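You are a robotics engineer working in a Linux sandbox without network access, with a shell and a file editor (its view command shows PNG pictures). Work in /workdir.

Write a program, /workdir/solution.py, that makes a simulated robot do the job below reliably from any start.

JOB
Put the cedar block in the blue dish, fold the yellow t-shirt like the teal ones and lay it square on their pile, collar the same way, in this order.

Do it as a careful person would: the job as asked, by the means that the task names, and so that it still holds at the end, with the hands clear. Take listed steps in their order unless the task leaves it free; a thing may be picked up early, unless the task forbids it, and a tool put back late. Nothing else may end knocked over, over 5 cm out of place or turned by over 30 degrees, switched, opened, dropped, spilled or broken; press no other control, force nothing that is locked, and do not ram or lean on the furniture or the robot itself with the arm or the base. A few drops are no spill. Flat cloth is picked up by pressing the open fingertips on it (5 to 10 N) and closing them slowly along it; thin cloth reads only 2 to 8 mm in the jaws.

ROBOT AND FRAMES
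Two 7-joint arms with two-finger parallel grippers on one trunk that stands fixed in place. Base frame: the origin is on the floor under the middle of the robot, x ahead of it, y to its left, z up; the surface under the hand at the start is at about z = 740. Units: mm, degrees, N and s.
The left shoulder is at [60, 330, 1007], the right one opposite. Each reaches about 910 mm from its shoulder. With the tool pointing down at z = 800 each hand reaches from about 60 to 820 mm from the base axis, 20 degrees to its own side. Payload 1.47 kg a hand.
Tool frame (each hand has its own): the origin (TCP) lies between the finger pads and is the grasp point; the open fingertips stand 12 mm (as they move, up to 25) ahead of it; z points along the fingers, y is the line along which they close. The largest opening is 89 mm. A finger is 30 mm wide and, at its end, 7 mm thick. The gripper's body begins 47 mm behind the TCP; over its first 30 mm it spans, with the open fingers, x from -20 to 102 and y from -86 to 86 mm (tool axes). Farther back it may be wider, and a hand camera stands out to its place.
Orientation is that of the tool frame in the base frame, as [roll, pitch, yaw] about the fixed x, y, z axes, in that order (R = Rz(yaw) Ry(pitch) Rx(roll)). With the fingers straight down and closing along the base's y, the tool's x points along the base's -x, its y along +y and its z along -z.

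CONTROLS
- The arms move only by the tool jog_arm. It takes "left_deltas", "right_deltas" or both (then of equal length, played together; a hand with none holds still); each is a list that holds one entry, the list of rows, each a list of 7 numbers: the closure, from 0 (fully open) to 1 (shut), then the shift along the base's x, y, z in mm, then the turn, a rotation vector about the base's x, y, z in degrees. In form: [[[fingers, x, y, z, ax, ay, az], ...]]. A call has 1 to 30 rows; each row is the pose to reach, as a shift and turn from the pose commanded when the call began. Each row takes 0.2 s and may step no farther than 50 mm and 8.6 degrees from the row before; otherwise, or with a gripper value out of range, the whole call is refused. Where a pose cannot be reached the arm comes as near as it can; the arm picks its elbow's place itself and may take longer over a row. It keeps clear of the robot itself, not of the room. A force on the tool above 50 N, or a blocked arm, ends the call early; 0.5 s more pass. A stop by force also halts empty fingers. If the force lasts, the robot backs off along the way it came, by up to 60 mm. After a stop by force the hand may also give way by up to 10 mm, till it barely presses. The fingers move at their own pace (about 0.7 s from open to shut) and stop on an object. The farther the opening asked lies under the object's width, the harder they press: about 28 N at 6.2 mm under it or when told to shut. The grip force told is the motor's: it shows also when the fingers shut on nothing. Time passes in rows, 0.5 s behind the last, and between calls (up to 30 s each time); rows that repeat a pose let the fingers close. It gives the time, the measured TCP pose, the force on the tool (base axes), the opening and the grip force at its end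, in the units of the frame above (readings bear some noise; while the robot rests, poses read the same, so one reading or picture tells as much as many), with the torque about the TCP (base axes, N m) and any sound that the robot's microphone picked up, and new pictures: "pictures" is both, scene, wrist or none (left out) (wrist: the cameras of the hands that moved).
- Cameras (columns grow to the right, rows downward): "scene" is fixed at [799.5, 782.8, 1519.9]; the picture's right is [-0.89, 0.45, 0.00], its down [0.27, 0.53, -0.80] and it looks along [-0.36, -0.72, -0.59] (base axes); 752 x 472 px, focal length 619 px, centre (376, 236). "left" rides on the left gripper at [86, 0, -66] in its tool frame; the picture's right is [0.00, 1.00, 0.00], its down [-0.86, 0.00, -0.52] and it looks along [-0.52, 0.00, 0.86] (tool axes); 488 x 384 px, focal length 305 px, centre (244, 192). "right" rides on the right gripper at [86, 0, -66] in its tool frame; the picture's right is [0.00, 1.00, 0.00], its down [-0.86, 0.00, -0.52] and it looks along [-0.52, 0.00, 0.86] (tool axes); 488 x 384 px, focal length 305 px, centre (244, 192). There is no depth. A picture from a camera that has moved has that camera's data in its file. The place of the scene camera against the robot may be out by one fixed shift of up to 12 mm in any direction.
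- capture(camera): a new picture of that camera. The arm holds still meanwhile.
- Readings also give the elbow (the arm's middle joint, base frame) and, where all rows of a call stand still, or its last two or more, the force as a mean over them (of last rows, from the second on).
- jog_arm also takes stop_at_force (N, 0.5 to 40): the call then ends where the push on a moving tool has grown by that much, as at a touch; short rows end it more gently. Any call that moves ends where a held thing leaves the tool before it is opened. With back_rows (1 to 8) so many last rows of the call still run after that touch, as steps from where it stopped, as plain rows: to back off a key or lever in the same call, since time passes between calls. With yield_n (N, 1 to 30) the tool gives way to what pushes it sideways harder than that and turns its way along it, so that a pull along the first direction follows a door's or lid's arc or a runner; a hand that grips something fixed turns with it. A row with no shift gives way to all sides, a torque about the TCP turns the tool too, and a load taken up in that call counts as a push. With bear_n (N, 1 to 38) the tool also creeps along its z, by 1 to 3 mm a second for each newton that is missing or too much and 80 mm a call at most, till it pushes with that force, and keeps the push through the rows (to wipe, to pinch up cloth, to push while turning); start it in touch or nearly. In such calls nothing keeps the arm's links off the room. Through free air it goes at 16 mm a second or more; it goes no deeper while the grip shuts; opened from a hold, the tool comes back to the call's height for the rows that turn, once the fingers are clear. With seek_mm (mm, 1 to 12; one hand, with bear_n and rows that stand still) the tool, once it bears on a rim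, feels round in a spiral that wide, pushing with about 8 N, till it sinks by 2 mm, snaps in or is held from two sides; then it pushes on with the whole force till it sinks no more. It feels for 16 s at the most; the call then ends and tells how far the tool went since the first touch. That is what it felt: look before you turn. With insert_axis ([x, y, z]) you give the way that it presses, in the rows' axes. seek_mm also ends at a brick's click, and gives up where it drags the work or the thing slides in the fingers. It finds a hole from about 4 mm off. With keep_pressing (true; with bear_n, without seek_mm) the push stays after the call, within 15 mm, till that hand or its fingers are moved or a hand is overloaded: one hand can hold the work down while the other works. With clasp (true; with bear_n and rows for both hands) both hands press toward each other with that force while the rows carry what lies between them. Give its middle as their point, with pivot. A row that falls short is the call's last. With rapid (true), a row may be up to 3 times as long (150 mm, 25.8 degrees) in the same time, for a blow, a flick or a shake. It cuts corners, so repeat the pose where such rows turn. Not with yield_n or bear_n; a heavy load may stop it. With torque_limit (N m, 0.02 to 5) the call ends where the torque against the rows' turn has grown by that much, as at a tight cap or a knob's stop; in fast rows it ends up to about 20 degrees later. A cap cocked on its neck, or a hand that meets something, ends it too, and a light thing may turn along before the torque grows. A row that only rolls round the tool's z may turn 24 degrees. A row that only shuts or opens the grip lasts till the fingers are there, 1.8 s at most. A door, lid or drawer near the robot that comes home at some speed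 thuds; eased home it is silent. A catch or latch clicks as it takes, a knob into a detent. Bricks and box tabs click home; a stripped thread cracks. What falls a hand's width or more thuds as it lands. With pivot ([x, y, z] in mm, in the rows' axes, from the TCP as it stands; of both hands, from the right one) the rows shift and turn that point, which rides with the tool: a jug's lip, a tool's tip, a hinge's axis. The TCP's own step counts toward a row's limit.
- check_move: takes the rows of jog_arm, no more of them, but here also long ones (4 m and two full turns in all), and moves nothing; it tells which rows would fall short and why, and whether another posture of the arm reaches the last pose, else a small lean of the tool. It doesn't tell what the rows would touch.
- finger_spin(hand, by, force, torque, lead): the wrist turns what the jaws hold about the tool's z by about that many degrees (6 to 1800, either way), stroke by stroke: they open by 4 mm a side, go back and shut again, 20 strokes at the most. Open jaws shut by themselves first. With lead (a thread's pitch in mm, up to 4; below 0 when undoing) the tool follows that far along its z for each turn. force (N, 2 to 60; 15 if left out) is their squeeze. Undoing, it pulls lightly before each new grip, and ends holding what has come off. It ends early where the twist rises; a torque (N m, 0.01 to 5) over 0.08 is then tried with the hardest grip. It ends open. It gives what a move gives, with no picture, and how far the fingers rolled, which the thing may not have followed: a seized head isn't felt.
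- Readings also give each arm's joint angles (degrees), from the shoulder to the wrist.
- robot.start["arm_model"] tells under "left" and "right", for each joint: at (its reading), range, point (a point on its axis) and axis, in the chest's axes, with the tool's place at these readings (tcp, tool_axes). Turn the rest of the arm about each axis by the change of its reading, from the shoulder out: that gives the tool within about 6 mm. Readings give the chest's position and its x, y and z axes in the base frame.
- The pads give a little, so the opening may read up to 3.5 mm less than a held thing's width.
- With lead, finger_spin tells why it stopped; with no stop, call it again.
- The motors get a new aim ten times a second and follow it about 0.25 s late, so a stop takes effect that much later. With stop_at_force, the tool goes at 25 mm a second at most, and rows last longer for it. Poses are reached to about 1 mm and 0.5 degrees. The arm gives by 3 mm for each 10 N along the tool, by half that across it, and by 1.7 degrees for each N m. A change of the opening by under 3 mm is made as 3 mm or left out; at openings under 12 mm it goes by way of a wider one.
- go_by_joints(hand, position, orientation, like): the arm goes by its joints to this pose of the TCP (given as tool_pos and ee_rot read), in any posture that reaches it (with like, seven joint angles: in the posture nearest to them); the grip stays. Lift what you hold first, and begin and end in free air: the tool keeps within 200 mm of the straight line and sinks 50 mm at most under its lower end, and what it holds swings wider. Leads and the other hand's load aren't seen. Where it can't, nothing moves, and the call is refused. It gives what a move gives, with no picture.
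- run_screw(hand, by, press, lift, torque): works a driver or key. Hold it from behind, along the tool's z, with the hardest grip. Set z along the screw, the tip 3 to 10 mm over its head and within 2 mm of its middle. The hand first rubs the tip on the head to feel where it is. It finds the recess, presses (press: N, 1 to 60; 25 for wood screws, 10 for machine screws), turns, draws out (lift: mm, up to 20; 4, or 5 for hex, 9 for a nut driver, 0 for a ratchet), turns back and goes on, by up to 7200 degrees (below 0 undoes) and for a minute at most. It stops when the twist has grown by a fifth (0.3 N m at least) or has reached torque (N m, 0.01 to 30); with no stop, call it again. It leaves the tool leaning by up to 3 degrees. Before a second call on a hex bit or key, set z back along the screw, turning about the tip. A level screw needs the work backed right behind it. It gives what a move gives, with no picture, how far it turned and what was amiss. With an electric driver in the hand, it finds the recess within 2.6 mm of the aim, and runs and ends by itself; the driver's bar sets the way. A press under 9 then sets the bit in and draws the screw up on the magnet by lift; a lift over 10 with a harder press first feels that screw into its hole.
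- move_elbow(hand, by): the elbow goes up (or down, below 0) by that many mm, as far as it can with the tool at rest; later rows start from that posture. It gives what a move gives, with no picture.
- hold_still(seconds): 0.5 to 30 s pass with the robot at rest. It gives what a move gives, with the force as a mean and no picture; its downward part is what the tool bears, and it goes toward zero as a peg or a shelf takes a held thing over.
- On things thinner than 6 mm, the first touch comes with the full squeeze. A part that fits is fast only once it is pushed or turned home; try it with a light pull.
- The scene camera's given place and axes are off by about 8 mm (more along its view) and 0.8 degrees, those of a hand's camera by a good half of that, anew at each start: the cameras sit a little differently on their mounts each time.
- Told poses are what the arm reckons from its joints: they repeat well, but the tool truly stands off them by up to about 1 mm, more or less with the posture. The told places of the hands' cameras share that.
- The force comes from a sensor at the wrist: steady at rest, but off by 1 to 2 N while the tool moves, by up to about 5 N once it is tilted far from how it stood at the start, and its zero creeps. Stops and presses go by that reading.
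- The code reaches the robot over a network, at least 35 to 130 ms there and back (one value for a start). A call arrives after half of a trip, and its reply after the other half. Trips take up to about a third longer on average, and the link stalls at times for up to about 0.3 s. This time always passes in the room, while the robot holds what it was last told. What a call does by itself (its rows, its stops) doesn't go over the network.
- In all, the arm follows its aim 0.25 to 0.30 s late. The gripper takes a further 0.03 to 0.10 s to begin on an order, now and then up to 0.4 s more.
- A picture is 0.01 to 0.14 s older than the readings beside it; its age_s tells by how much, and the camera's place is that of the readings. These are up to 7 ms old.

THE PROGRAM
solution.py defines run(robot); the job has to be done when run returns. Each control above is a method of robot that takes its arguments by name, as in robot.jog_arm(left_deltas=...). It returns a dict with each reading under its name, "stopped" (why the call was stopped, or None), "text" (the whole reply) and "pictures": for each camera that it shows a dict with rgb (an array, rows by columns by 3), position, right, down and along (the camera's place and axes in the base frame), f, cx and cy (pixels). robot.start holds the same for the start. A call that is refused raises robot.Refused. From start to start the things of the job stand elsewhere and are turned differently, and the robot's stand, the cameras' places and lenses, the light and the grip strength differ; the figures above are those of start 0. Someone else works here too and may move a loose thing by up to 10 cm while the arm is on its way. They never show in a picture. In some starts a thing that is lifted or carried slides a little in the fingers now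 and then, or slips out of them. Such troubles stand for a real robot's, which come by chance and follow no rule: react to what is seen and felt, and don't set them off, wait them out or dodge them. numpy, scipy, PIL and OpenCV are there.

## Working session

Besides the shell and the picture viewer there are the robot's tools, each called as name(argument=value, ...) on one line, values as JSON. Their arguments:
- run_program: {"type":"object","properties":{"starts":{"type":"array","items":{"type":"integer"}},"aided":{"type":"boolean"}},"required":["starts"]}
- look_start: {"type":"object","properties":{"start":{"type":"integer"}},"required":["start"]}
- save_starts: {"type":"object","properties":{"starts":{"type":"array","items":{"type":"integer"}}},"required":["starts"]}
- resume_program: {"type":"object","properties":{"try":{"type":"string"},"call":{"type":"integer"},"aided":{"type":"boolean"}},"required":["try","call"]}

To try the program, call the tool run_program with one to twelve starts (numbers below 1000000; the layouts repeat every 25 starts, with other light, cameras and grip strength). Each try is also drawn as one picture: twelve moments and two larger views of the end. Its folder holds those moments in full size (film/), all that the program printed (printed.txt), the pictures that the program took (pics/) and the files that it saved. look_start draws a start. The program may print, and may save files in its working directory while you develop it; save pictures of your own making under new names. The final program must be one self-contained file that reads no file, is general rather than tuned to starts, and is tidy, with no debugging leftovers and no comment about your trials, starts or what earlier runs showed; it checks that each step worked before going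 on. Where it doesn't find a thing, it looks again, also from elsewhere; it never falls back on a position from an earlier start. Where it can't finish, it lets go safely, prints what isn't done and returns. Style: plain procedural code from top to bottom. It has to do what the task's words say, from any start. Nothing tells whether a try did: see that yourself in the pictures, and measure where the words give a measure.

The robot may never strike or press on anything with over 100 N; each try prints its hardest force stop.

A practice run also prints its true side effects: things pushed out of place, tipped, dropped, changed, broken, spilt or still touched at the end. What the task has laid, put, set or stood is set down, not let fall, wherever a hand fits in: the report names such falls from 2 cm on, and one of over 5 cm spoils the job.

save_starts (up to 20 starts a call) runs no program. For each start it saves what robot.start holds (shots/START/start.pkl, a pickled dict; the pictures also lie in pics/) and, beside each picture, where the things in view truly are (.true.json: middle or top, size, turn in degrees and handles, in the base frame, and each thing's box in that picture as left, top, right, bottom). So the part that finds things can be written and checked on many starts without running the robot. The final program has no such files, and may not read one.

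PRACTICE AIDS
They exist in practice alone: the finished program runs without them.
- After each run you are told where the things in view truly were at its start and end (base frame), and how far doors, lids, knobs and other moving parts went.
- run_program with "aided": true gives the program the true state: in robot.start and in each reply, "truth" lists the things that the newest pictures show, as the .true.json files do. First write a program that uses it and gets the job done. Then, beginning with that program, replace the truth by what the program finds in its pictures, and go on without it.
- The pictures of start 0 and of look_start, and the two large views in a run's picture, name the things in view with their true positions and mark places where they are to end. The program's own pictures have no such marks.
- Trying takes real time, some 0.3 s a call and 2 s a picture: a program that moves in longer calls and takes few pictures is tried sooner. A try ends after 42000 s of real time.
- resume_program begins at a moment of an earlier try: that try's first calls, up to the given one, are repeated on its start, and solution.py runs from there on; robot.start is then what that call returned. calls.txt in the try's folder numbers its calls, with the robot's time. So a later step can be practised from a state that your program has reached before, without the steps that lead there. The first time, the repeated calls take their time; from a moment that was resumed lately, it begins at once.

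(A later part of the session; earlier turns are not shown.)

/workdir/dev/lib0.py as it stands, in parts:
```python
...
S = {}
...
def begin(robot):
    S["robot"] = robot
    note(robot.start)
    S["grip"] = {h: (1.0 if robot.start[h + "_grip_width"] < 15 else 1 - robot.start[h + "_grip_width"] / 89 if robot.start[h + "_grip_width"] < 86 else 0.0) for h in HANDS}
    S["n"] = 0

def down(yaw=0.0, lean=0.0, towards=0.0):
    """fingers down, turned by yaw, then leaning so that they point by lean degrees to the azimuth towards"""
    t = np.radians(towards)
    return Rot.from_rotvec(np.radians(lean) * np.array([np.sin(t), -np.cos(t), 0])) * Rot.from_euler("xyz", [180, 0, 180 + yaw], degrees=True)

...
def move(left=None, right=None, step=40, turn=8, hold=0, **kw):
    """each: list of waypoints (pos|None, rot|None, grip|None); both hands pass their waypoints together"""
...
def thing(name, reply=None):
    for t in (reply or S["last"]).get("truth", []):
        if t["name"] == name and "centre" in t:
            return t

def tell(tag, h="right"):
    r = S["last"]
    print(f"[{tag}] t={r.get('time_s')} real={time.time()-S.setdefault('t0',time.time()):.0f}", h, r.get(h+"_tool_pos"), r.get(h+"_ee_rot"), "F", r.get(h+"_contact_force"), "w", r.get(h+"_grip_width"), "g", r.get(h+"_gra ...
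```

View /workdir/runs/004_start0/film.png

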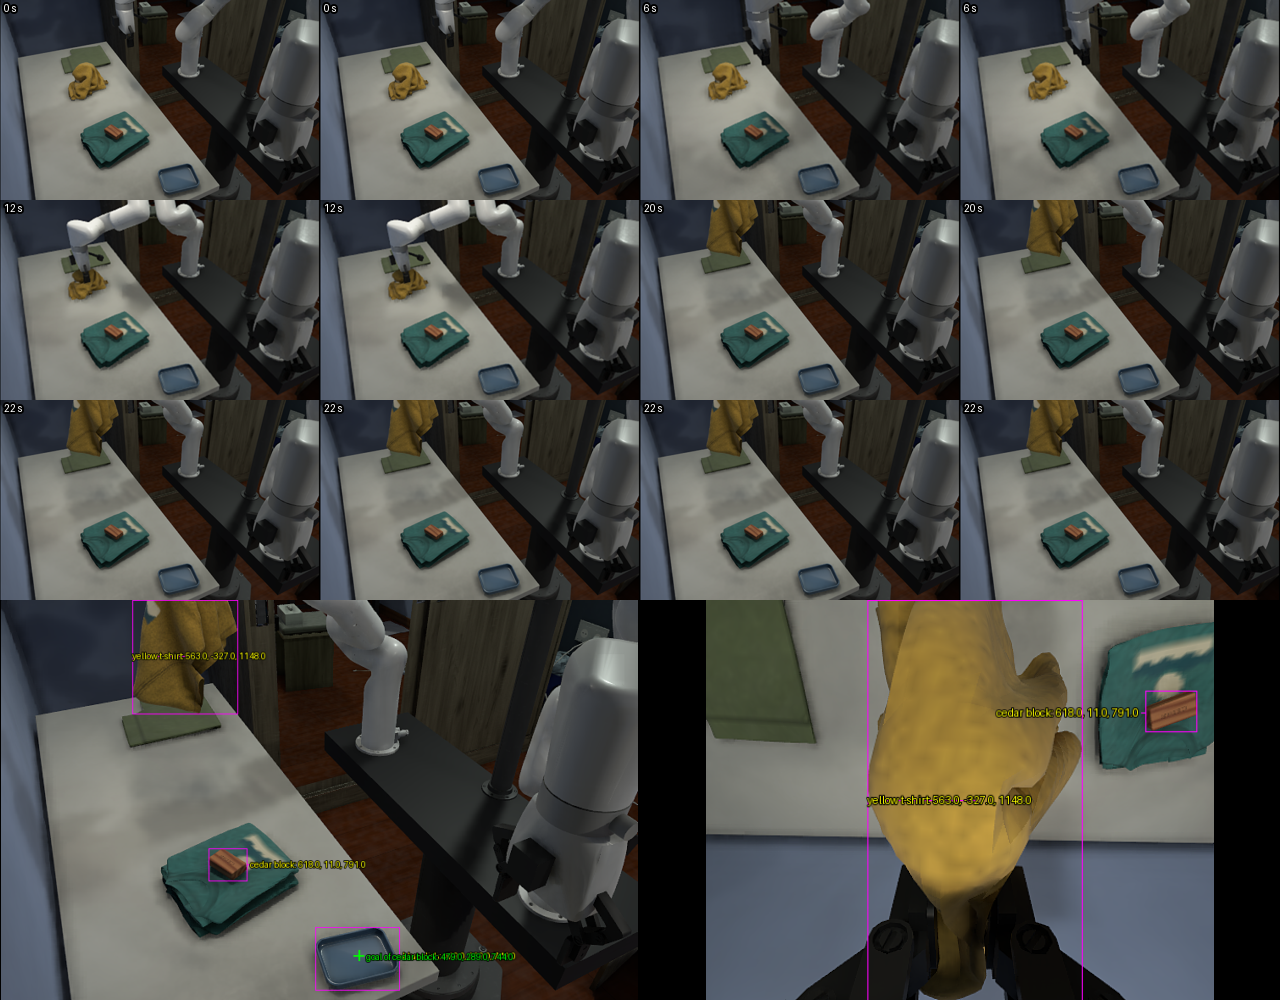

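```bash
cd /workdir; cat > tmp/mm.py <<'E'
import sys, cv2, numpy as np
out, cols, sc = sys.argv[1], int(sys.argv[2]), float(sys.argv[3])
ims=[]
for f in sys.argv[4:]:
    im=cv2.imread(f); im=cv2.resize(im,None,fx=sc,fy=sc,interpolation=cv2.INTER_CUBIC if sc>1 else cv2.INTER_AREA)
    cv2.putText(im,'/'.join(f.split('/')[-3::2])[:-4],(4,14),0,.45,(0,255,255),1); ims.append(im)
h=max(i.shape[0] for i in ims); w=max(i.shape[1] for i in ims)
ims=[cv2.copyMakeBorder(i,0,h-i.shape[0],0,w-i.shape[1],0) for i in ims]
while len(ims)%cols: ims.append(ims[0]*0)
cv2.imwrite(out,np.vstack([np.hstack(ims[i:i+cols]) for i in range(0,len(ims),cols)]))
E
P=runs/004_start0/pics; python3 tmp/mm.py tmp/a.png 2 1.8 $P/001_right.png $P/002_right.png $P/004_right.png $P/005_right.png
```

```text
(no output)
```

View /workdir/tmp/a.png

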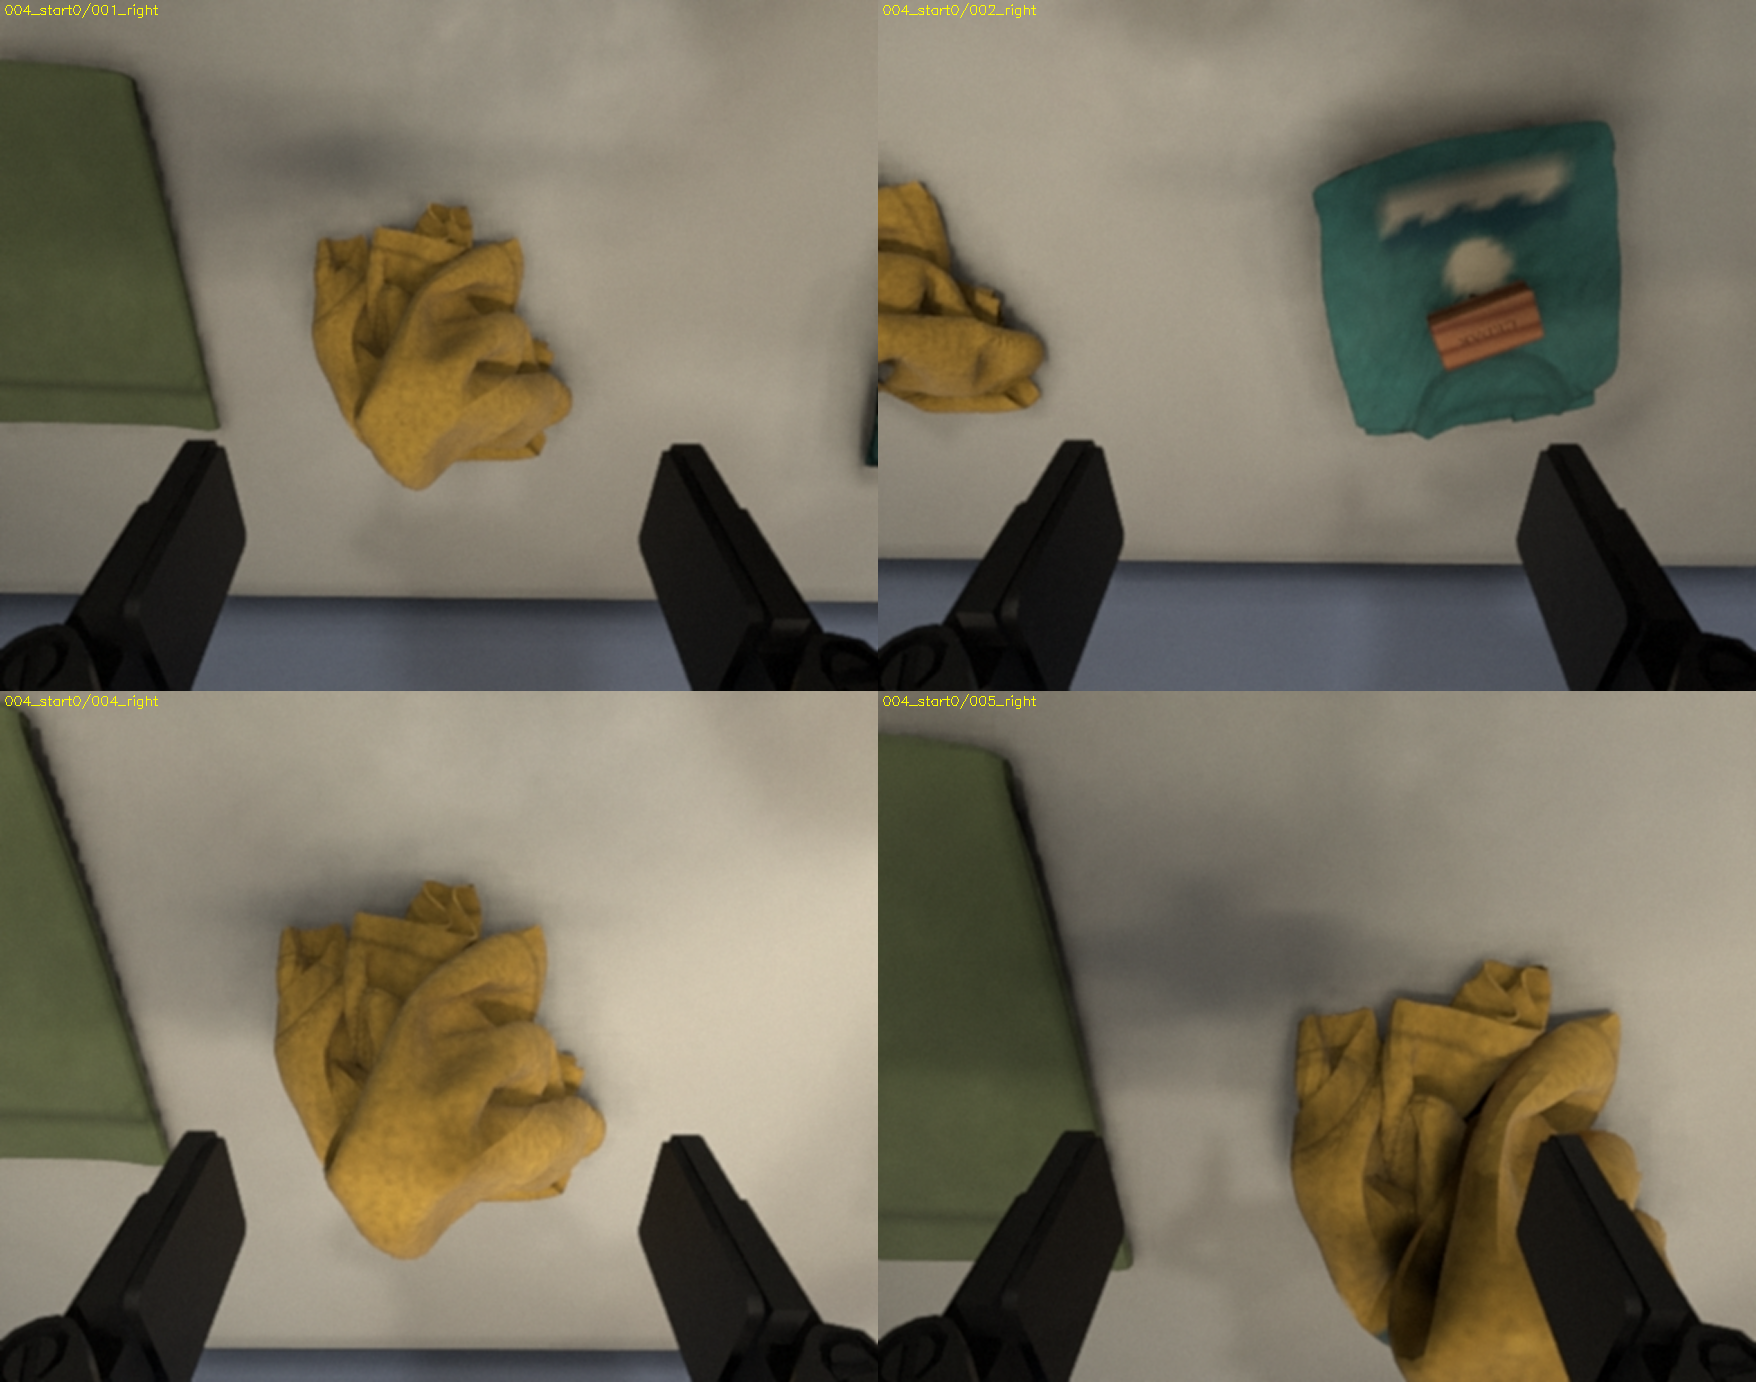

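```bash
cd /workdir; cat > dev/e2.py <<'E'
import os
def run(robot):
    print("wall0", time.time(), os.cpu_count())
    begin(robot)
    tell("start")
    sh = thing("yellow t-shirt", robot.start)
    c = np.array(sh["centre"])
    p, r = S["right"]
    move(right=[([420, -330, 1100], down(-90)), ([450, -400, 1180], down(180, 25, 0))], step=50, pictures="wrist"); tell("look")
    move(right=[([480, c[1], 1180], down(180, 25, 0))], step=50, pictures="wrist"); tell("look")
    move(right=[([450, -100, 1180], down(180, 25, 0))], left=[([400, 450, 1100], down())], step=50, pictures="both"); tell("look"); tell("look", "left")
    print("wall1", time.time())
E
cat dev/lib0.py dev/e2.py > solution.py
```

```text
(no output)
```

run_program(starts=[0,1,2,3,4,5,6,7,8,11,12,23], aided=true)

```text
start 0: the program ran to its end; ended at 4 s after 3 calls; force stops 0; side effects: none; picture: runs/005_start0/film.png
truly, at the start (base frame, mm): cedar block middle [618.0, 11.0, 791.0], turned -66.0 degrees; blue dish top [479.0, 289.0, 744.0], turned 80.0 degrees; yellow t-shirt middle [624.0, -431.0, 775.0], its own corners (two of the hem, then the upper outer ends) [[647.0, -354.0, 742.0], [647.0, -432.0, 741.0], [524.0, -423.0, 741.0], [709.0, -390.0, 743.0]], the middle of its top edge [551.0, -508.0, 742.0], 17% lying open; blue dish middle [479.0, 289.0, 749.0], turned 170.0 degrees
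truly, at the end (base frame, mm): cedar block middle [618.0, 11.0, 791.0], turned -66.0 degrees; blue dish top [479.0, 289.0, 744.0], turned 80.0 degrees; yellow t-shirt middle [624.0, -431.0, 775.0], its own corners (two of the hem, then the upper outer ends) [[647.0, -354.0, 742.0], [647.0, -432.0, 741.0], [524.0, -423.0, 741.0], [709.0, -390.0, 743.0]], the middle of its top edge [551.0, -508.0, 742.0], 17% lying open; blue dish middle [479.0, 289.0, 749.0], turned 170.0 degrees
wall0 1798487664.3370864 2
[start] t=0.0 real=-0 right [422.2, -326.4, 1006.2] [-180.0, 0.0, -179.9] F [0.0, 0.0, 0.0] w 88.7 g 0.1 J [-58.8, -36.0, 47.7, 130.9, 26.6, 76.6, 156.2]
[look] t=2.7 real=9 right [420.4, -329.8, 1080.1] [-180.0, 0.1, 108.7] F [-0.1, -0.1, -0.1] w 88.7 g 0.1 J [-140.4, -99.7, 23.6, 109.4, 70.4, 155.1, 175.3]
[look] t=3.6 real=13 right [420.4, -329.5, 1080.5] [179.9, 0.0, 108.8] F [-0.2, -0.1, 0.0] w 88.7 g 0.1 J [-140.3, -99.6, 23.7, 109.3, 70.4, 155.1, 175.3]
[look] t=4.4 real=19 right [420.4, -329.5, 1080.5] [179.9, 0.0, 108.8] F [-0.3, -0.1, 0.0] w 88.7 g 0.0 J [-140.3, -99.6, 23.7, 109.3, 70.4, 155.1, 175.3]
[look] t=4.4 real=19 left [405.0, 524.7, 1067.2] [179.8, -0.2, 179.8] F [0.1, -0.2, 0.1] w 88.7 g 0.1 J [-28.9, -16.0, -0.3, 116.9, -0.4, 79.2, 150.7]
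wall1 1798487683.1064603

start 1: the program ran to its end; ended at 4 s after 3 calls; force stops 0; side effects: none; picture: runs/005_start1/film.png
truly, at the start (base frame, mm): cedar block middle [561.0, 11.0, 791.0], turned -81.0 degrees; blue dish top [589.0, 219.0, 744.0], turned 103.0 degrees; yellow t-shirt middle [627.0, -432.0, 775.0], its own corners (two of the hem, then the upper outer ends) [[625.0, -351.0, 742.0], [649.0, -426.0, 741.0], [530.0, -456.0, 741.0], [695.0, -366.0, 743.0]], the middle of its top edge [582.0, -528.0, 742.0], 17% lying open; folded teal t-shirt middle [555.0, 9.0, 771.0], turned -91.0 degrees; folded teal t-shirt middle [564.0, 10.0, 750.0], turned -94.0 degrees; blue dish middle [589.0, 219.0, 749.0], turned -167.0 degrees
truly, at the end (base frame, mm): cedar block middle [561.0, 11.0, 791.0], turned -81.0 degrees; blue dish top [589.0, 219.0, 744.0], turned 103.0 degrees; yellow t-shirt middle [627.0, -432.0, 775.0], its own corners (two of the hem, then the upper outer ends) [[625.0, -351.0, 742.0], [649.0, -426.0, 741.0], [530.0, -456.0, 741.0], [695.0, -366.0, 743.0]], the middle of its top edge [582.0, -528.0, 742.0], 17% lying open; folded teal t-shirt middle [555.0, 9.0, 771.0], turned -91.0 degrees; folded teal t-shirt middle [564.0, 10.0, 750.0], turned -94.0 degrees; blue dish middle [589.0, 219.0, 749.0], turned -167.0 degrees
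wall0 1798487709.5259578 2
[start] t=0.0 real=-0 right [474.5, -358.8, 1029.8] [179.9, 0.0, 180.0] F [0.0, 0.0, 0.0] w 88.9 g 0.0 J [-70.9, -24.9, 56.4, 118.6, 21.2, 76.7, 157.8]
[look] t=2.6 real=9 right [432.3, -336.9, 1084.1] [-179.9, 0.1, 110.1] F [-0.3, -0.5, -0.5] w 88.9 g 0.2 J [-142.1, -98.7, 23.9, 107.1, 73.0, 155.1, 175.5]
[look] t=3.4 real=12 right [432.0, -336.7, 1084.6] [-179.9, 0.0, 110.1] F [-0.1, -0.1, -0.2] w 88.9 g 0.0 J [-142.1, -98.5, 24.0, 107.0, 73.0, 155.1, 175.4]
[look] t=4.2 real=16 right [432.0, -336.8, 1084.6] [-180.0, 0.0, 110.1] F [0.2, -0.2, -0.2] w 88.9 g 0.1 J [-142.1, -98.5, 24.0, 107.0, 72.9, 155.1, 175.4]
[look] t=4.2 real=16 left [389.9, 69.1, 1083.0] [-179.8, 0.1, 180.0] F [0.0, -0.1, -0.2] w 88.9 g 0.1 J [32.1, -11.5, 5.5, 110.1, 1.2, 81.2, -142.7]
wall1 1798487725.778881

start 2: the program ran to its end; ended at 10 s after 3 calls; force stops 0; side effects: none; picture: runs/005_start2/film.png
truly, at the start (base frame, mm): cedar block middle [568.0, 208.0, 791.0], turned -46.0 degrees; blue dish top [573.0, 454.0, 744.0], turned 99.0 degrees; yellow t-shirt middle [630.0, -214.0, 775.0], its own corners (two of the hem, then the upper outer ends) [[629.0, -133.0, 742.0], [652.0, -208.0, 741.0], [532.0, -237.0, 741.0], [698.0, -149.0, 743.0]], the middle of its top edge [584.0, -310.0, 742.0], 17% lying open; folded teal t-shirt middle [565.0, 203.0, 771.0], turned -57.0 degrees; folded teal t-shirt middle [570.0, 212.0, 750.0], turned -60.0 degrees
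truly, at the end (base frame, mm): cedar block middle [568.0, 208.0, 791.0], turned -46.0 degrees; blue dish top [573.0, 454.0, 744.0], turned 99.0 degrees; yellow t-shirt middle [630.0, -214.0, 775.0], its own corners (two of the hem, then the upper outer ends) [[629.0, -133.0, 742.0], [652.0, -208.0, 741.0], [532.0, -237.0, 741.0], [698.0, -149.0, 743.0]], the middle of its top edge [584.0, -310.0, 742.0], 17% lying open; blue dish middle [573.0, 454.0, 749.0], turned -171.0 degrees; folded teal t-shirt middle [565.0, 203.0, 771.0], turned -57.0 degrees
wall0 1798487664.1524305 2
[start] t=0.0 real=-0 right [443.4, -135.4, 1041.6] [-180.0, 0.1, -180.0] F [0.0, 0.0, 0.0] w 88.9 g 0.1 J [55.3, -10.7, -25.9, 114.9, -4.9, 74.7, -148.9]
[look] t=5.6 real=18 right [450.1, -400.1, 1180.3] [-179.9, -25.0, 0.0] F [0.0, -0.4, 0.6] w 88.9 g 0.0 J [7.2, -34.0, -13.6, 120.5, -5.4, 67.9, -4.8]
[look] t=7.0 real=24 right [480.4, -213.6, 1179.7] [-180.0, -24.9, -0.1] F [0.3, 0.0, 0.1] w 88.9 g 0.2 J [10.4, -25.0, 6.7, 114.6, -4.7, 66.4, 18.1]
[look] t=9.6 real=34 right [449.2, -101.2, 1180.4] [-180.0, -25.1, 0.1] F [0.1, 0.0, -0.1] w 88.9 g 0.1 J [12.8, -21.2, 19.2, 109.8, -6.6, 68.9, 33.2]
[look] t=9.6 real=34 left [400.8, 448.8, 1099.4] [-179.9, 0.1, -179.9] F [0.0, -0.2, 0.1] w 88.9 g 0.2 J [57.6, -45.3, -49.0, 114.8, -32.7, 97.3, -165.9]
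wall1 1798487697.744841

start 3: the program ran to its end; ended at 9 s after 3 calls; force stops 0; side effects: none; picture: runs/005_start3/film.png
truly, at the start (base frame, mm): cedar block middle [597.0, 60.0, 791.0], turned -103.0 degrees; blue dish top [519.0, 282.0, 744.0], turned 86.0 degrees; yellow t-shirt middle [700.0, -471.0, 775.0], its own corners (two of the hem, then the upper outer ends) [[723.0, -393.0, 742.0], [723.0, -471.0, 741.0], [600.0, -464.0, 741.0], [785.0, -429.0, 743.0]], the middle of its top edge [628.0, -549.0, 742.0], 17% lying open; folded teal t-shirt middle [591.0, 59.0, 771.0], turned -114.0 degrees; folded teal t-shirt middle [601.0, 64.0, 750.0], turned -117.0 degrees; blue dish middle [519.0, 282.0, 749.0], turned 176.0 degrees
truly, at the end (base frame, mm): cedar block middle [597.0, 60.0, 791.0], turned -103.0 degrees; blue dish top [519.0, 282.0, 744.0], turned 86.0 degrees; yellow t-shirt middle [700.0, -471.0, 775.0], its own corners (two of the hem, then the upper outer ends) [[723.0, -393.0, 742.0], [723.0, -471.0, 741.0], [600.0, -464.0, 741.0], [785.0, -429.0, 743.0]], the middle of its top edge [628.0, -549.0, 742.0], 17% lying open; blue dish middle [519.0, 282.0, 749.0], turned 176.0 degrees
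wall0 1798487711.1826093 2
[start] t=0.0 real=-0 right [360.1, -290.6, 1095.0] [180.0, 0.0, -180.0] F [0.0, 0.0, 0.0] w 88.8 g 0.1 J [73.0, -50.8, -38.4, 124.1, -29.2, 98.5, -138.3]
[look] t=5.5 real=15 right [449.8, -400.0, 1179.8] [179.9, -24.8, 0.0] F [-0.1, 0.5, -0.3] w 88.8 g 0.1 J [23.3, -37.1, -23.4, 120.1, -15.4, 69.7, 3.4]
[look] t=6.5 real=18 right [480.6, -471.5, 1179.8] [-179.9, -25.1, 0.1] F [0.4, 0.4, -0.4] w 88.8 g 0.1 J [24.6, -30.0, -34.2, 113.0, -13.1, 67.5, -7.3]
[look] t=8.8 real=24 right [449.8, -99.4, 1180.5] [179.9, -25.3, 0.0] F [0.0, 0.0, 0.2] w 88.8 g 0.1 J [31.4, -19.5, 5.2, 109.3, -13.9, 70.0, 39.0]
[look] t=8.8 real=24 left [400.1, 449.9, 1100.6] [-179.8, 0.0, 179.9] F [0.2, -0.2, 0.2] w 88.8 g 0.2 J [47.7, -38.4, -45.9, 115.4, -26.3, 93.1, -172.9]
wall1 1798487735.3277533

start 4: the program ran to its end; ended at 4 s after 3 calls; force stops 0; side effects: none; picture: runs/005_start4/film.png
truly, at the start (base frame, mm): cedar block middle [580.0, -235.0, 791.0], turned -47.0 degrees; blue dish top [538.0, 18.0, 744.0], turned 113.0 degrees; yellow t-shirt middle [674.0, -701.0, 775.0], its own corners (two of the hem, then the upper outer ends) [[680.0, -620.0, 742.0], [697.0, -697.0, 741.0], [575.0, -715.0, 741.0], [748.0, -642.0, 743.0]], the middle of its top edge [620.0, -792.0, 742.0], 17% lying open; blue dish middle [538.0, 18.0, 749.0], turned -157.0 degrees; folded teal t-shirt middle [577.0, -240.0, 771.0], turned -57.0 degrees; folded teal t-shirt middle [582.0, -231.0, 750.0], turned -60.0 degrees
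truly, at the end (base frame, mm): cedar block middle [580.0, -235.0, 791.0], turned -47.0 degrees; blue dish top [538.0, 18.0, 744.0], turned 113.0 degrees; yellow t-shirt middle [674.0, -701.0, 775.0], its own corners (two of the hem, then the upper outer ends) [[680.0, -620.0, 742.0], [697.0, -697.0, 741.0], [575.0, -715.0, 741.0], [748.0, -642.0, 743.0]], the middle of its top edge [620.0, -792.0, 742.0], 17% lying open; blue dish middle [538.0, 18.0, 749.0], turned -157.0 degrees; folded teal t-shirt middle [577.0, -240.0, 771.0], turned -57.0 degrees; folded teal t-shirt middle [582.0, -231.0, 750.0], turned -60.0 degrees
wall0 1798487664.3801703 2
[start] t=0.0 real=-0 right [408.0, -436.3, 1105.7] [-180.0, 0.0, 179.9] F [0.0, 0.0, 0.0] w 88.8 g 0.0 J [-70.8, -30.5, 39.2, 114.8, 18.7, 89.9, 144.3]
[look] t=2.8 real=10 right [417.8, -348.9, 1100.7] [180.0, 0.1, 105.5] F [-0.2, 0.0, -0.2] w 88.8 g 0.0 J [-143.4, -95.8, 23.4, 106.0, 68.6, 154.8, 175.2]
[look] t=3.6 real=13 right [417.6, -348.6, 1101.1] [180.0, 0.0, 105.6] F [-0.2, 0.0, -0.1] w 88.8 g 0.0 J [-143.3, -95.7, 23.4, 106.0, 68.6, 154.8, 175.2]
[look] t=4.4 real=18 right [417.6, -348.8, 1101.0] [180.0, 0.0, 105.6] F [-0.1, -0.1, 0.0] w 88.8 g 0.1 J [-143.3, -95.7, 23.4, 106.0, 68.5, 154.8, 175.2]
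[look] t=4.4 real=18 left [458.0, 30.3, 1103.9] [-179.9, 0.0, 180.0] F [0.4, -0.1, -0.1] w 88.8 g 0.1 J [28.2, 4.5, 9.2, 89.2, -0.7, 86.3, -142.5]
wall1 1798487682.7488408

start 5: the program ran to its end; ended at 8 s after 3 calls; force stops 0; side effects: none; picture: runs/005_start5/film.png
truly, at the start (base frame, mm): cedar block middle [483.0, 155.0, 791.0], turned -101.0 degrees; blue dish top [425.0, 377.0, 744.0], turned 79.0 degrees; yellow t-shirt middle [591.0, -368.0, 775.0], its own corners (two of the hem, then the upper outer ends) [[616.0, -292.0, 742.0], [614.0, -370.0, 741.0], [491.0, -357.0, 741.0], [677.0, -329.0, 743.0]], the middle of its top edge [515.0, -443.0, 742.0], 17% lying open; folded teal t-shirt middle [477.0, 155.0, 771.0], turned -112.0 degrees; folded teal t-shirt middle [487.0, 158.0, 750.0], turned -114.0 degrees; blue dish middle [425.0, 377.0, 749.0], turned 169.0 degrees
truly, at the end (base frame, mm): cedar block middle [483.0, 155.0, 791.0], turned -101.0 degrees; blue dish top [425.0, 377.0, 744.0], turned 79.0 degrees; yellow t-shirt middle [591.0, -368.0, 775.0], its own corners (two of the hem, then the upper outer ends) [[616.0, -292.0, 742.0], [614.0, -370.0, 741.0], [491.0, -357.0, 741.0], [677.0, -329.0, 743.0]], the middle of its top edge [515.0, -443.0, 742.0], 17% lying open; blue dish middle [425.0, 377.0, 749.0], turned 169.0 degrees
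wall0 1798487664.447381 2
[start] t=0.0 real=-0 right [428.7, -174.7, 1054.4] [-180.0, 0.1, 180.0] F [0.0, 0.0, 0.0] w 88.8 g 0.0 J [83.9, -26.4, -49.5, 117.8, -20.1, 80.6, -139.1]
[look] t=5.4 real=19 right [449.7, -400.2, 1180.4] [179.9, -25.1, 0.0] F [0.7, 1.1, 0.2] w 88.8 g 0.1 J [23.8, -37.4, -23.6, 120.2, -15.9, 69.6, 3.7]
[look] t=6.3 real=24 right [480.2, -366.5, 1178.9] [179.9, -24.9, 0.2] F [1.2, 1.3, -0.3] w 88.8 g 0.0 J [25.5, -31.4, -22.1, 117.4, -14.0, 67.3, 6.4]
[look] t=8.2 real=31 right [450.1, -101.8, 1180.9] [-179.9, -25.0, -0.1] F [1.0, 0.5, 0.1] w 88.8 g 0.1 J [31.7, -19.5, 4.6, 109.2, -13.8, 70.2, 38.8]
[look] t=8.2 real=31 left [399.7, 450.4, 1099.5] [-179.9, 0.1, 180.0] F [0.5, -0.1, 0.2] w 88.8 g 0.1 J [43.1, -35.9, -43.8, 116.0, -23.8, 91.4, -175.5]
wall1 1798487695.359803

start 6: the program ran to its end; ended at 10 s after 3 calls; force stops 0; side effects: none; picture: runs/005_start6/film.png
truly, at the start (base frame, mm): cedar block middle [594.0, 212.0, 791.0], turned -79.0 degrees; blue dish top [579.0, 479.0, 744.0], turned 117.0 degrees; yellow t-shirt middle [688.0, -166.0, 775.0], its own corners (two of the hem, then the upper outer ends) [[695.0, -86.0, 742.0], [711.0, -162.0, 741.0], [589.0, -179.0, 741.0], [763.0, -108.0, 743.0]], the middle of its top edge [632.0, -256.0, 742.0], 17% lying open; folded teal t-shirt middle [588.0, 209.0, 771.0], turned -90.0 degrees; folded teal t-shirt middle [597.0, 213.0, 750.0], turned -92.0 degrees; blue dish middle [579.0, 479.0, 749.0], turned -153.0 degrees
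truly, at the end (base frame, mm): cedar block middle [594.0, 212.0, 791.0], turned -79.0 degrees; blue dish top [579.0, 479.0, 744.0], turned 117.0 degrees; yellow t-shirt middle [688.0, -166.0, 775.0], its own corners (two of the hem, then the upper outer ends) [[695.0, -86.0, 742.0], [711.0, -162.0, 741.0], [589.0, -179.0, 741.0], [763.0, -108.0, 743.0]], the middle of its top edge [632.0, -256.0, 742.0], 17% lying open; blue dish middle [579.0, 479.0, 749.0], turned -153.0 degrees
wall0 1798487663.8627276 2
[start] t=0.0 real=-0 right [372.3, -120.8, 1074.0] [179.8, -0.2, 179.8] F [0.0, 0.0, 0.0] w 88.8 g 0.0 J [62.2, -22.0, -23.2, 119.2, -8.3, 81.3, -138.0]
[look] t=5.4 real=17 right [449.6, -399.9, 1180.2] [-179.9, -25.2, -0.1] F [0.0, 0.3, 0.1] w 88.8 g 0.1 J [9.4, -34.6, -15.0, 120.7, -6.8, 67.8, -3.6]
[look] t=7.9 real=27 right [480.8, -166.6, 1179.5] [179.9, -24.9, 0.0] F [-0.1, 0.4, 0.2] w 88.8 g 0.0 J [13.2, -21.6, 10.2, 111.6, -6.5, 66.9, 24.7]
[look] t=9.6 real=33 right [449.8, -100.2, 1180.4] [179.9, -24.9, 0.1] F [0.0, 0.4, -0.2] w 88.8 g 0.1 J [15.0, -20.5, 17.6, 109.3, -7.7, 69.4, 34.1]
[look] t=9.6 real=33 left [399.8, 450.4, 1099.3] [-179.9, 0.0, -179.9] F [-0.1, 0.1, -0.1] w 88.8 g 0.0 J [57.6, -45.5, -49.0, 114.7, -32.8, 97.5, -166.1]
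wall1 1798487697.2230942

start 7: the program ran to its end; ended at 5 s after 3 calls; force stops 0; side effects: none; picture: runs/005_start7/film.png
truly, at the start (base frame, mm): cedar block middle [586.0, -138.0, 791.0], turned -53.0 degrees; blue dish top [411.0, 169.0, 744.0], turned 94.0 degrees; yellow t-shirt middle [621.0, -540.0, 775.0], its own corners (two of the hem, then the upper outer ends) [[624.0, -460.0, 742.0], [643.0, -536.0, 741.0], [522.0, -557.0, 741.0], [693.0, -480.0, 743.0]], the middle of its top edge [569.0, -633.0, 742.0], 17% lying open; folded teal t-shirt middle [582.0, -143.0, 771.0], turned -64.0 degrees; blue dish middle [411.0, 169.0, 749.0], turned -176.0 degrees; folded teal t-shirt middle [589.0, -134.0, 750.0], turned -67.0 degrees
truly, at the end (base frame, mm): cedar block middle [586.0, -138.0, 791.0], turned -53.0 degrees; blue dish top [411.0, 169.0, 744.0], turned 94.0 degrees; yellow t-shirt middle [621.0, -540.0, 775.0], its own corners (two of the hem, then the upper outer ends) [[624.0, -460.0, 742.0], [643.0, -536.0, 741.0], [522.0, -557.0, 741.0], [693.0, -480.0, 743.0]], the middle of its top edge [569.0, -633.0, 742.0], 17% lying open; blue dish middle [411.0, 169.0, 749.0], turned -176.0 degrees; folded teal t-shirt middle [582.0, -143.0, 771.0], turned -64.0 degrees; folded teal t-shirt middle [589.0, -134.0, 750.0], turned -67.0 degrees
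wall0 1798487711.3877032 2
[start] t=0.0 real=-0 right [447.3, -459.2, 1028.1] [-179.8, -0.3, -179.5] F [0.0, 0.0, 0.0] w 88.8 g 0.0 J [-69.2, -19.5, 44.3, 120.5, 13.7, 74.4, 149.1]
[look] t=3.0 real=9 right [424.6, -353.2, 1086.6] [-179.8, 0.1, 105.9] F [-0.6, 0.5, -0.1] w 88.8 g 0.0 J [-144.6, -98.4, 23.6, 107.4, 71.2, 155.3, 175.4]
[look] t=3.8 real=11 right [424.4, -353.1, 1087.0] [-179.9, 0.1, 105.9] F [-0.6, 0.3, -0.2] w 88.8 g 0.1 J [-144.5, -98.3, 23.5, 107.4, 71.1, 155.2, 175.4]
[look] t=4.8 real=15 right [424.4, -353.3, 1087.0] [-179.9, 0.1, 105.9] F [-0.4, 0.3, 0.0] w 88.8 g 0.2 J [-144.5, -98.3, 23.6, 107.4, 71.1, 155.2, 175.4]
[look] t=4.8 real=15 left [457.7, 52.3, 1108.6] [-179.9, 0.1, -179.9] F [0.2, 0.2, 0.2] w 88.8 g 0.0 J [24.2, 1.9, 11.0, 91.5, -0.3, 86.5, -144.8]
wall1 1798487726.370479

start 8: the program ran to its end; ended at 9 s after 3 calls; force stops 0; side effects: none; picture: runs/005_start8/film.png
truly, at the start (base frame, mm): cedar block middle [564.0, 0.0, 791.0], turned -84.0 degrees; blue dish top [510.0, 228.0, 744.0], turned 69.0 degrees; yellow t-shirt middle [696.0, -486.0, 775.0], its own corners (two of the hem, then the upper outer ends) [[673.0, -408.0, 742.0], [716.0, -474.0, 741.0], [608.0, -534.0, 741.0], [745.0, -404.0, 743.0]], the middle of its top edge [677.0, -590.0, 742.0], 17% lying open; folded teal t-shirt middle [558.0, -3.0, 771.0], turned -94.0 degrees; folded teal t-shirt middle [568.0, -4.0, 750.0], turned -97.0 degrees; blue dish middle [510.0, 228.0, 749.0], turned 159.0 degrees
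truly, at the end (base frame, mm): cedar block middle [564.0, 0.0, 791.0], turned -84.0 degrees; blue dish top [510.0, 228.0, 744.0], turned 69.0 degrees; yellow t-shirt middle [696.0, -486.0, 775.0], its own corners (two of the hem, then the upper outer ends) [[673.0, -408.0, 742.0], [716.0, -474.0, 741.0], [608.0, -534.0, 741.0], [745.0, -404.0, 743.0]], the middle of its top edge [677.0, -590.0, 742.0], 17% lying open; blue dish middle [510.0, 228.0, 749.0], turned 159.0 degrees; folded teal t-shirt middle [558.0, -3.0, 771.0], turned -94.0 degrees
wall0 1798487711.1619718 2
[start] t=0.0 real=-0 right [410.1, -342.2, 1079.9] [180.0, 0.0, 180.0] F [0.0, 0.0, 0.0] w 88.9 g 0.1 J [75.8, -50.2, -48.7, 119.5, -35.6, 97.2, -145.5]
[look] t=5.4 real=15 right [449.8, -400.2, 1179.7] [-179.8, -24.9, -0.2] F [0.2, 0.1, -0.1] w 88.9 g 0.0 J [25.9, -37.8, -25.0, 120.0, -16.9, 70.1, 4.8]
[look] t=6.5 real=18 right [480.8, -485.9, 1180.0] [-179.9, -24.8, 0.1] F [-0.2, 0.1, 0.2] w 88.9 g 0.0 J [29.2, -30.8, -38.7, 111.6, -15.6, 68.6, -7.1]
[look] t=8.9 real=26 right [449.0, -100.1, 1180.6] [179.9, -25.3, -0.2] F [0.4, -0.4, 0.1] w 88.9 g 0.1 J [33.9, -19.5, 3.2, 109.4, -15.0, 70.3, 40.0]
[look] t=8.9 real=26 left [400.3, 449.1, 1099.9] [-179.9, 0.0, 179.9] F [0.4, -1.0, -0.4] w 88.9 g 0.1 J [43.5, -35.9, -44.0, 115.8, -23.9, 91.6, -175.3]
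wall1 1798487737.232113

start 11: the program ran to its end; ended at 8 s after 3 calls; force stops 0; side effects: none; picture: runs/005_start11/film.png
truly, at the start (base frame, mm): cedar block middle [602.0, 85.0, 791.0], turned -72.0 degrees; blue dish top [517.0, 384.0, 744.0], turned 84.0 degrees; yellow t-shirt middle [826.0, -330.0, 775.0], its own corners (two of the hem, then the upper outer ends) [[835.0, -250.0, 742.0], [849.0, -327.0, 741.0], [726.0, -340.0, 741.0], [902.0, -274.0, 743.0]], the middle of its top edge [768.0, -419.0, 742.0], 17% lying open; folded teal t-shirt middle [597.0, 81.0, 771.0], turned -82.0 degrees; folded teal t-shirt middle [609.0, 92.0, 750.0], turned -85.0 degrees; blue dish middle [517.0, 384.0, 749.0], turned 174.0 degrees
truly, at the end (base frame, mm): cedar block middle [602.0, 85.0, 791.0], turned -72.0 degrees; blue dish top [517.0, 384.0, 744.0], turned 84.0 degrees; yellow t-shirt middle [826.0, -330.0, 775.0], its own corners (two of the hem, then the upper outer ends) [[835.0, -250.0, 742.0], [849.0, -327.0, 741.0], [726.0, -340.0, 741.0], [902.0, -274.0, 743.0]], the middle of its top edge [768.0, -419.0, 742.0], 17% lying open; blue dish middle [517.0, 384.0, 749.0], turned 174.0 degrees
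wall0 1798487710.2707856 2
[start] t=0.0 real=-0 right [411.6, -211.8, 1019.8] [-179.9, 0.2, -179.9] F [0.0, 0.0, 0.0] w 88.8 g 0.0 J [78.8, -34.2, -47.9, 127.7, -25.5, 78.0, -138.2]
[look] t=5.4 real=14 right [449.4, -399.9, 1180.1] [-179.9, -25.2, 0.0] F [0.1, -0.5, -0.6] w 88.8 g 0.2 J [22.8, -37.3, -23.1, 120.4, -15.1, 69.3, 3.1]
[look] t=6.4 real=17 right [480.2, -330.2, 1180.4] [179.8, -25.0, -0.1] F [0.0, -1.7, -0.3] w 88.8 g 0.2 J [24.5, -30.4, -17.1, 117.4, -13.0, 67.2, 10.4]
[look] t=8.4 real=22 right [450.4, -99.6, 1179.6] [179.8, -24.9, 0.0] F [-0.2, -1.1, -0.4] w 88.8 g 0.0 J [30.4, -19.2, 5.8, 109.0, -13.5, 70.3, 38.6]
[look] t=8.4 real=22 left [400.0, 449.8, 1099.7] [-179.9, 0.1, 179.9] F [-0.1, -0.3, 0.1] w 88.8 g 0.0 J [43.2, -35.8, -43.8, 115.9, -23.7, 91.4, -175.4]
wall1 1798487732.386807

start 12: the program ran to its end; ended at 5 s after 3 calls; force stops 0; side effects: none; picture: runs/005_start12/film.png
truly, at the start (base frame, mm): cedar block middle [582.0, -327.0, 791.0], turned -103.0 degrees; blue dish top [391.0, -80.0, 744.0], turned 63.0 degrees; yellow t-shirt middle [565.0, -755.0, 775.0], its own corners (two of the hem, then the upper outer ends) [[586.0, -677.0, 742.0], [588.0, -755.0, 741.0], [465.0, -750.0, 741.0], [649.0, -711.0, 743.0]], the middle of its top edge [495.0, -834.0, 742.0], 17% lying open; blue dish middle [391.0, -80.0, 749.0], turned 153.0 degrees; folded teal t-shirt middle [576.0, -327.0, 771.0], turned -114.0 degrees; folded teal t-shirt middle [586.0, -322.0, 750.0], turned -117.0 degrees
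truly, at the end (base frame, mm): cedar block middle [582.0, -327.0, 791.0], turned -103.0 degrees; blue dish top [391.0, -80.0, 744.0], turned 63.0 degrees; yellow t-shirt middle [565.0, -755.0, 775.0], its own corners (two of the hem, then the upper outer ends) [[586.0, -677.0, 742.0], [588.0, -755.0, 741.0], [465.0, -750.0, 741.0], [649.0, -711.0, 743.0]], the middle of its top edge [495.0, -834.0, 742.0], 17% lying open; blue dish middle [391.0, -80.0, 749.0], turned 153.0 degrees; folded teal t-shirt middle [576.0, -327.0, 771.0], turned -114.0 degrees; folded teal t-shirt middle [586.0, -322.0, 750.0], turned -117.0 degrees
wall0 1798487663.8688548 2
[start] t=0.0 real=-0 right [380.7, -515.4, 1086.7] [179.9, 0.0, -179.9] F [0.0, 0.0, 0.0] w 88.8 g 0.0 J [-65.0, -24.1, 27.5, 117.7, 11.0, 84.1, 139.2]
[look] t=3.0 real=10 right [414.5, -358.5, 1097.6] [180.0, -0.1, 103.6] F [-0.2, -0.2, -0.1] w 88.8 g 0.0 J [-144.1, -96.0, 24.0, 106.9, 67.9, 154.2, 175.4]
[look] t=3.8 real=14 right [414.9, -360.0, 1098.9] [-180.0, -0.1, 103.1] F [0.0, 0.0, -0.3] w 88.8 g 0.2 J [-145.2, -96.1, 23.4, 106.5, 68.2, 155.0, 175.3]
[look] t=4.8 real=22 right [414.8, -360.1, 1099.1] [180.0, -0.1, 103.2] F [0.2, 0.0, 0.0] w 88.8 g 0.1 J [-145.2, -96.1, 23.4, 106.5, 68.2, 155.0, 175.2]
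[look] t=4.8 real=22 left [457.9, 18.0, 1071.0] [-179.8, 0.1, -180.0] F [0.0, 0.1, -0.3] w 88.8 g 0.1 J [29.3, 5.3, 9.2, 93.7, -0.8, 81.0, -141.3]
wall1 1798487685.6311593

start 23: the program ran to its end; ended at 9 s after 3 calls; force stops 0; side effects: none; picture: runs/005_start23/film.png
truly, at the start (base frame, mm): cedar block middle [671.0, -43.0, 791.0], turned -87.0 degrees; blue dish top [731.0, 240.0, 744.0], turned 82.0 degrees; yellow t-shirt middle [814.0, -493.0, 775.0], its own corners (two of the hem, then the upper outer ends) [[806.0, -413.0, 742.0], [835.0, -485.0, 741.0], [718.0, -524.0, 741.0], [877.0, -422.0, 743.0]], the middle of its top edge [776.0, -592.0, 742.0], 17% lying open
truly, at the end (base frame, mm): cedar block middle [671.0, -43.0, 791.0], turned -87.0 degrees; blue dish top [731.0, 240.0, 744.0], turned 82.0 degrees; yellow t-shirt middle [814.0, -493.0, 775.0], its own corners (two of the hem, then the upper outer ends) [[806.0, -413.0, 742.0], [835.0, -485.0, 741.0], [718.0, -524.0, 741.0], [877.0, -422.0, 743.0]], the middle of its top edge [776.0, -592.0, 742.0], 17% lying open
wall0 1798487707.2506657 2
[start] t=0.0 real=-0 right [384.4, -258.5, 1116.8] [179.8, 0.1, -180.0] F [0.0, 0.0, 0.0] w 88.8 g 0.0 J [75.1, -41.4, -39.7, 116.8, -25.1, 96.5, -139.9]
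[look] t=5.4 real=14 right [450.3, -399.8, 1179.6] [-179.9, -24.7, -0.2] F [-0.2, 1.2, -0.5] w 88.8 g 0.0 J [22.4, -36.6, -23.0, 119.9, -14.6, 69.6, 2.9]
[look] t=6.4 real=17 right [479.7, -493.5, 1180.8] [179.9, -25.3, 0.3] F [-0.2, 1.7, -0.5] w 88.8 g 0.0 J [23.6, -29.0, -36.2, 111.7, -12.2, 67.4, -10.8]
[look] t=8.6 real=22 right [450.0, -99.5, 1179.1] [-180.0, -25.0, -0.1] F [-0.1, 1.4, -0.3] w 88.8 g 0.1 J [28.1, -19.5, 7.6, 109.4, -12.6, 69.8, 38.2]
[look] t=8.6 real=22 left [400.4, 449.6, 1100.6] [179.8, 0.1, -180.0] F [-0.1, -0.1, 0.2] w 88.8 g 0.1 J [-60.5, -27.5, 31.0, 116.8, 13.7, 87.1, 146.8]
wall1 1798487729.6291976
```

```bash
cd /workdir; grep -h wall runs/*/printed.txt | paste - -
```

```text
wall0 1798487664.3370864 2	wall1 1798487683.1064603
wall0 1798487709.5259578 2	wall1 1798487725.778881
wall0 1798487710.2707856 2	wall1 1798487732.386807
wall0 1798487663.8688548 2	wall1 1798487685.6311593
wall0 1798487664.1524305 2	wall1 1798487697.744841
wall0 1798487707.2506657 2	wall1 1798487729.6291976
wall0 1798487711.1826093 2	wall1 1798487735.3277533
wall0 1798487664.3801703 2	wall1 1798487682.7488408
wall0 1798487664.447381 2	wall1 1798487695.359803
wall0 1798487663.8627276 2	wall1 1798487697.2230942
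wall0 1798487711.3877032 2	wall1 1798487726.370479
wall0 1798487711.1619718 2	wall1 1798487737.232113
```

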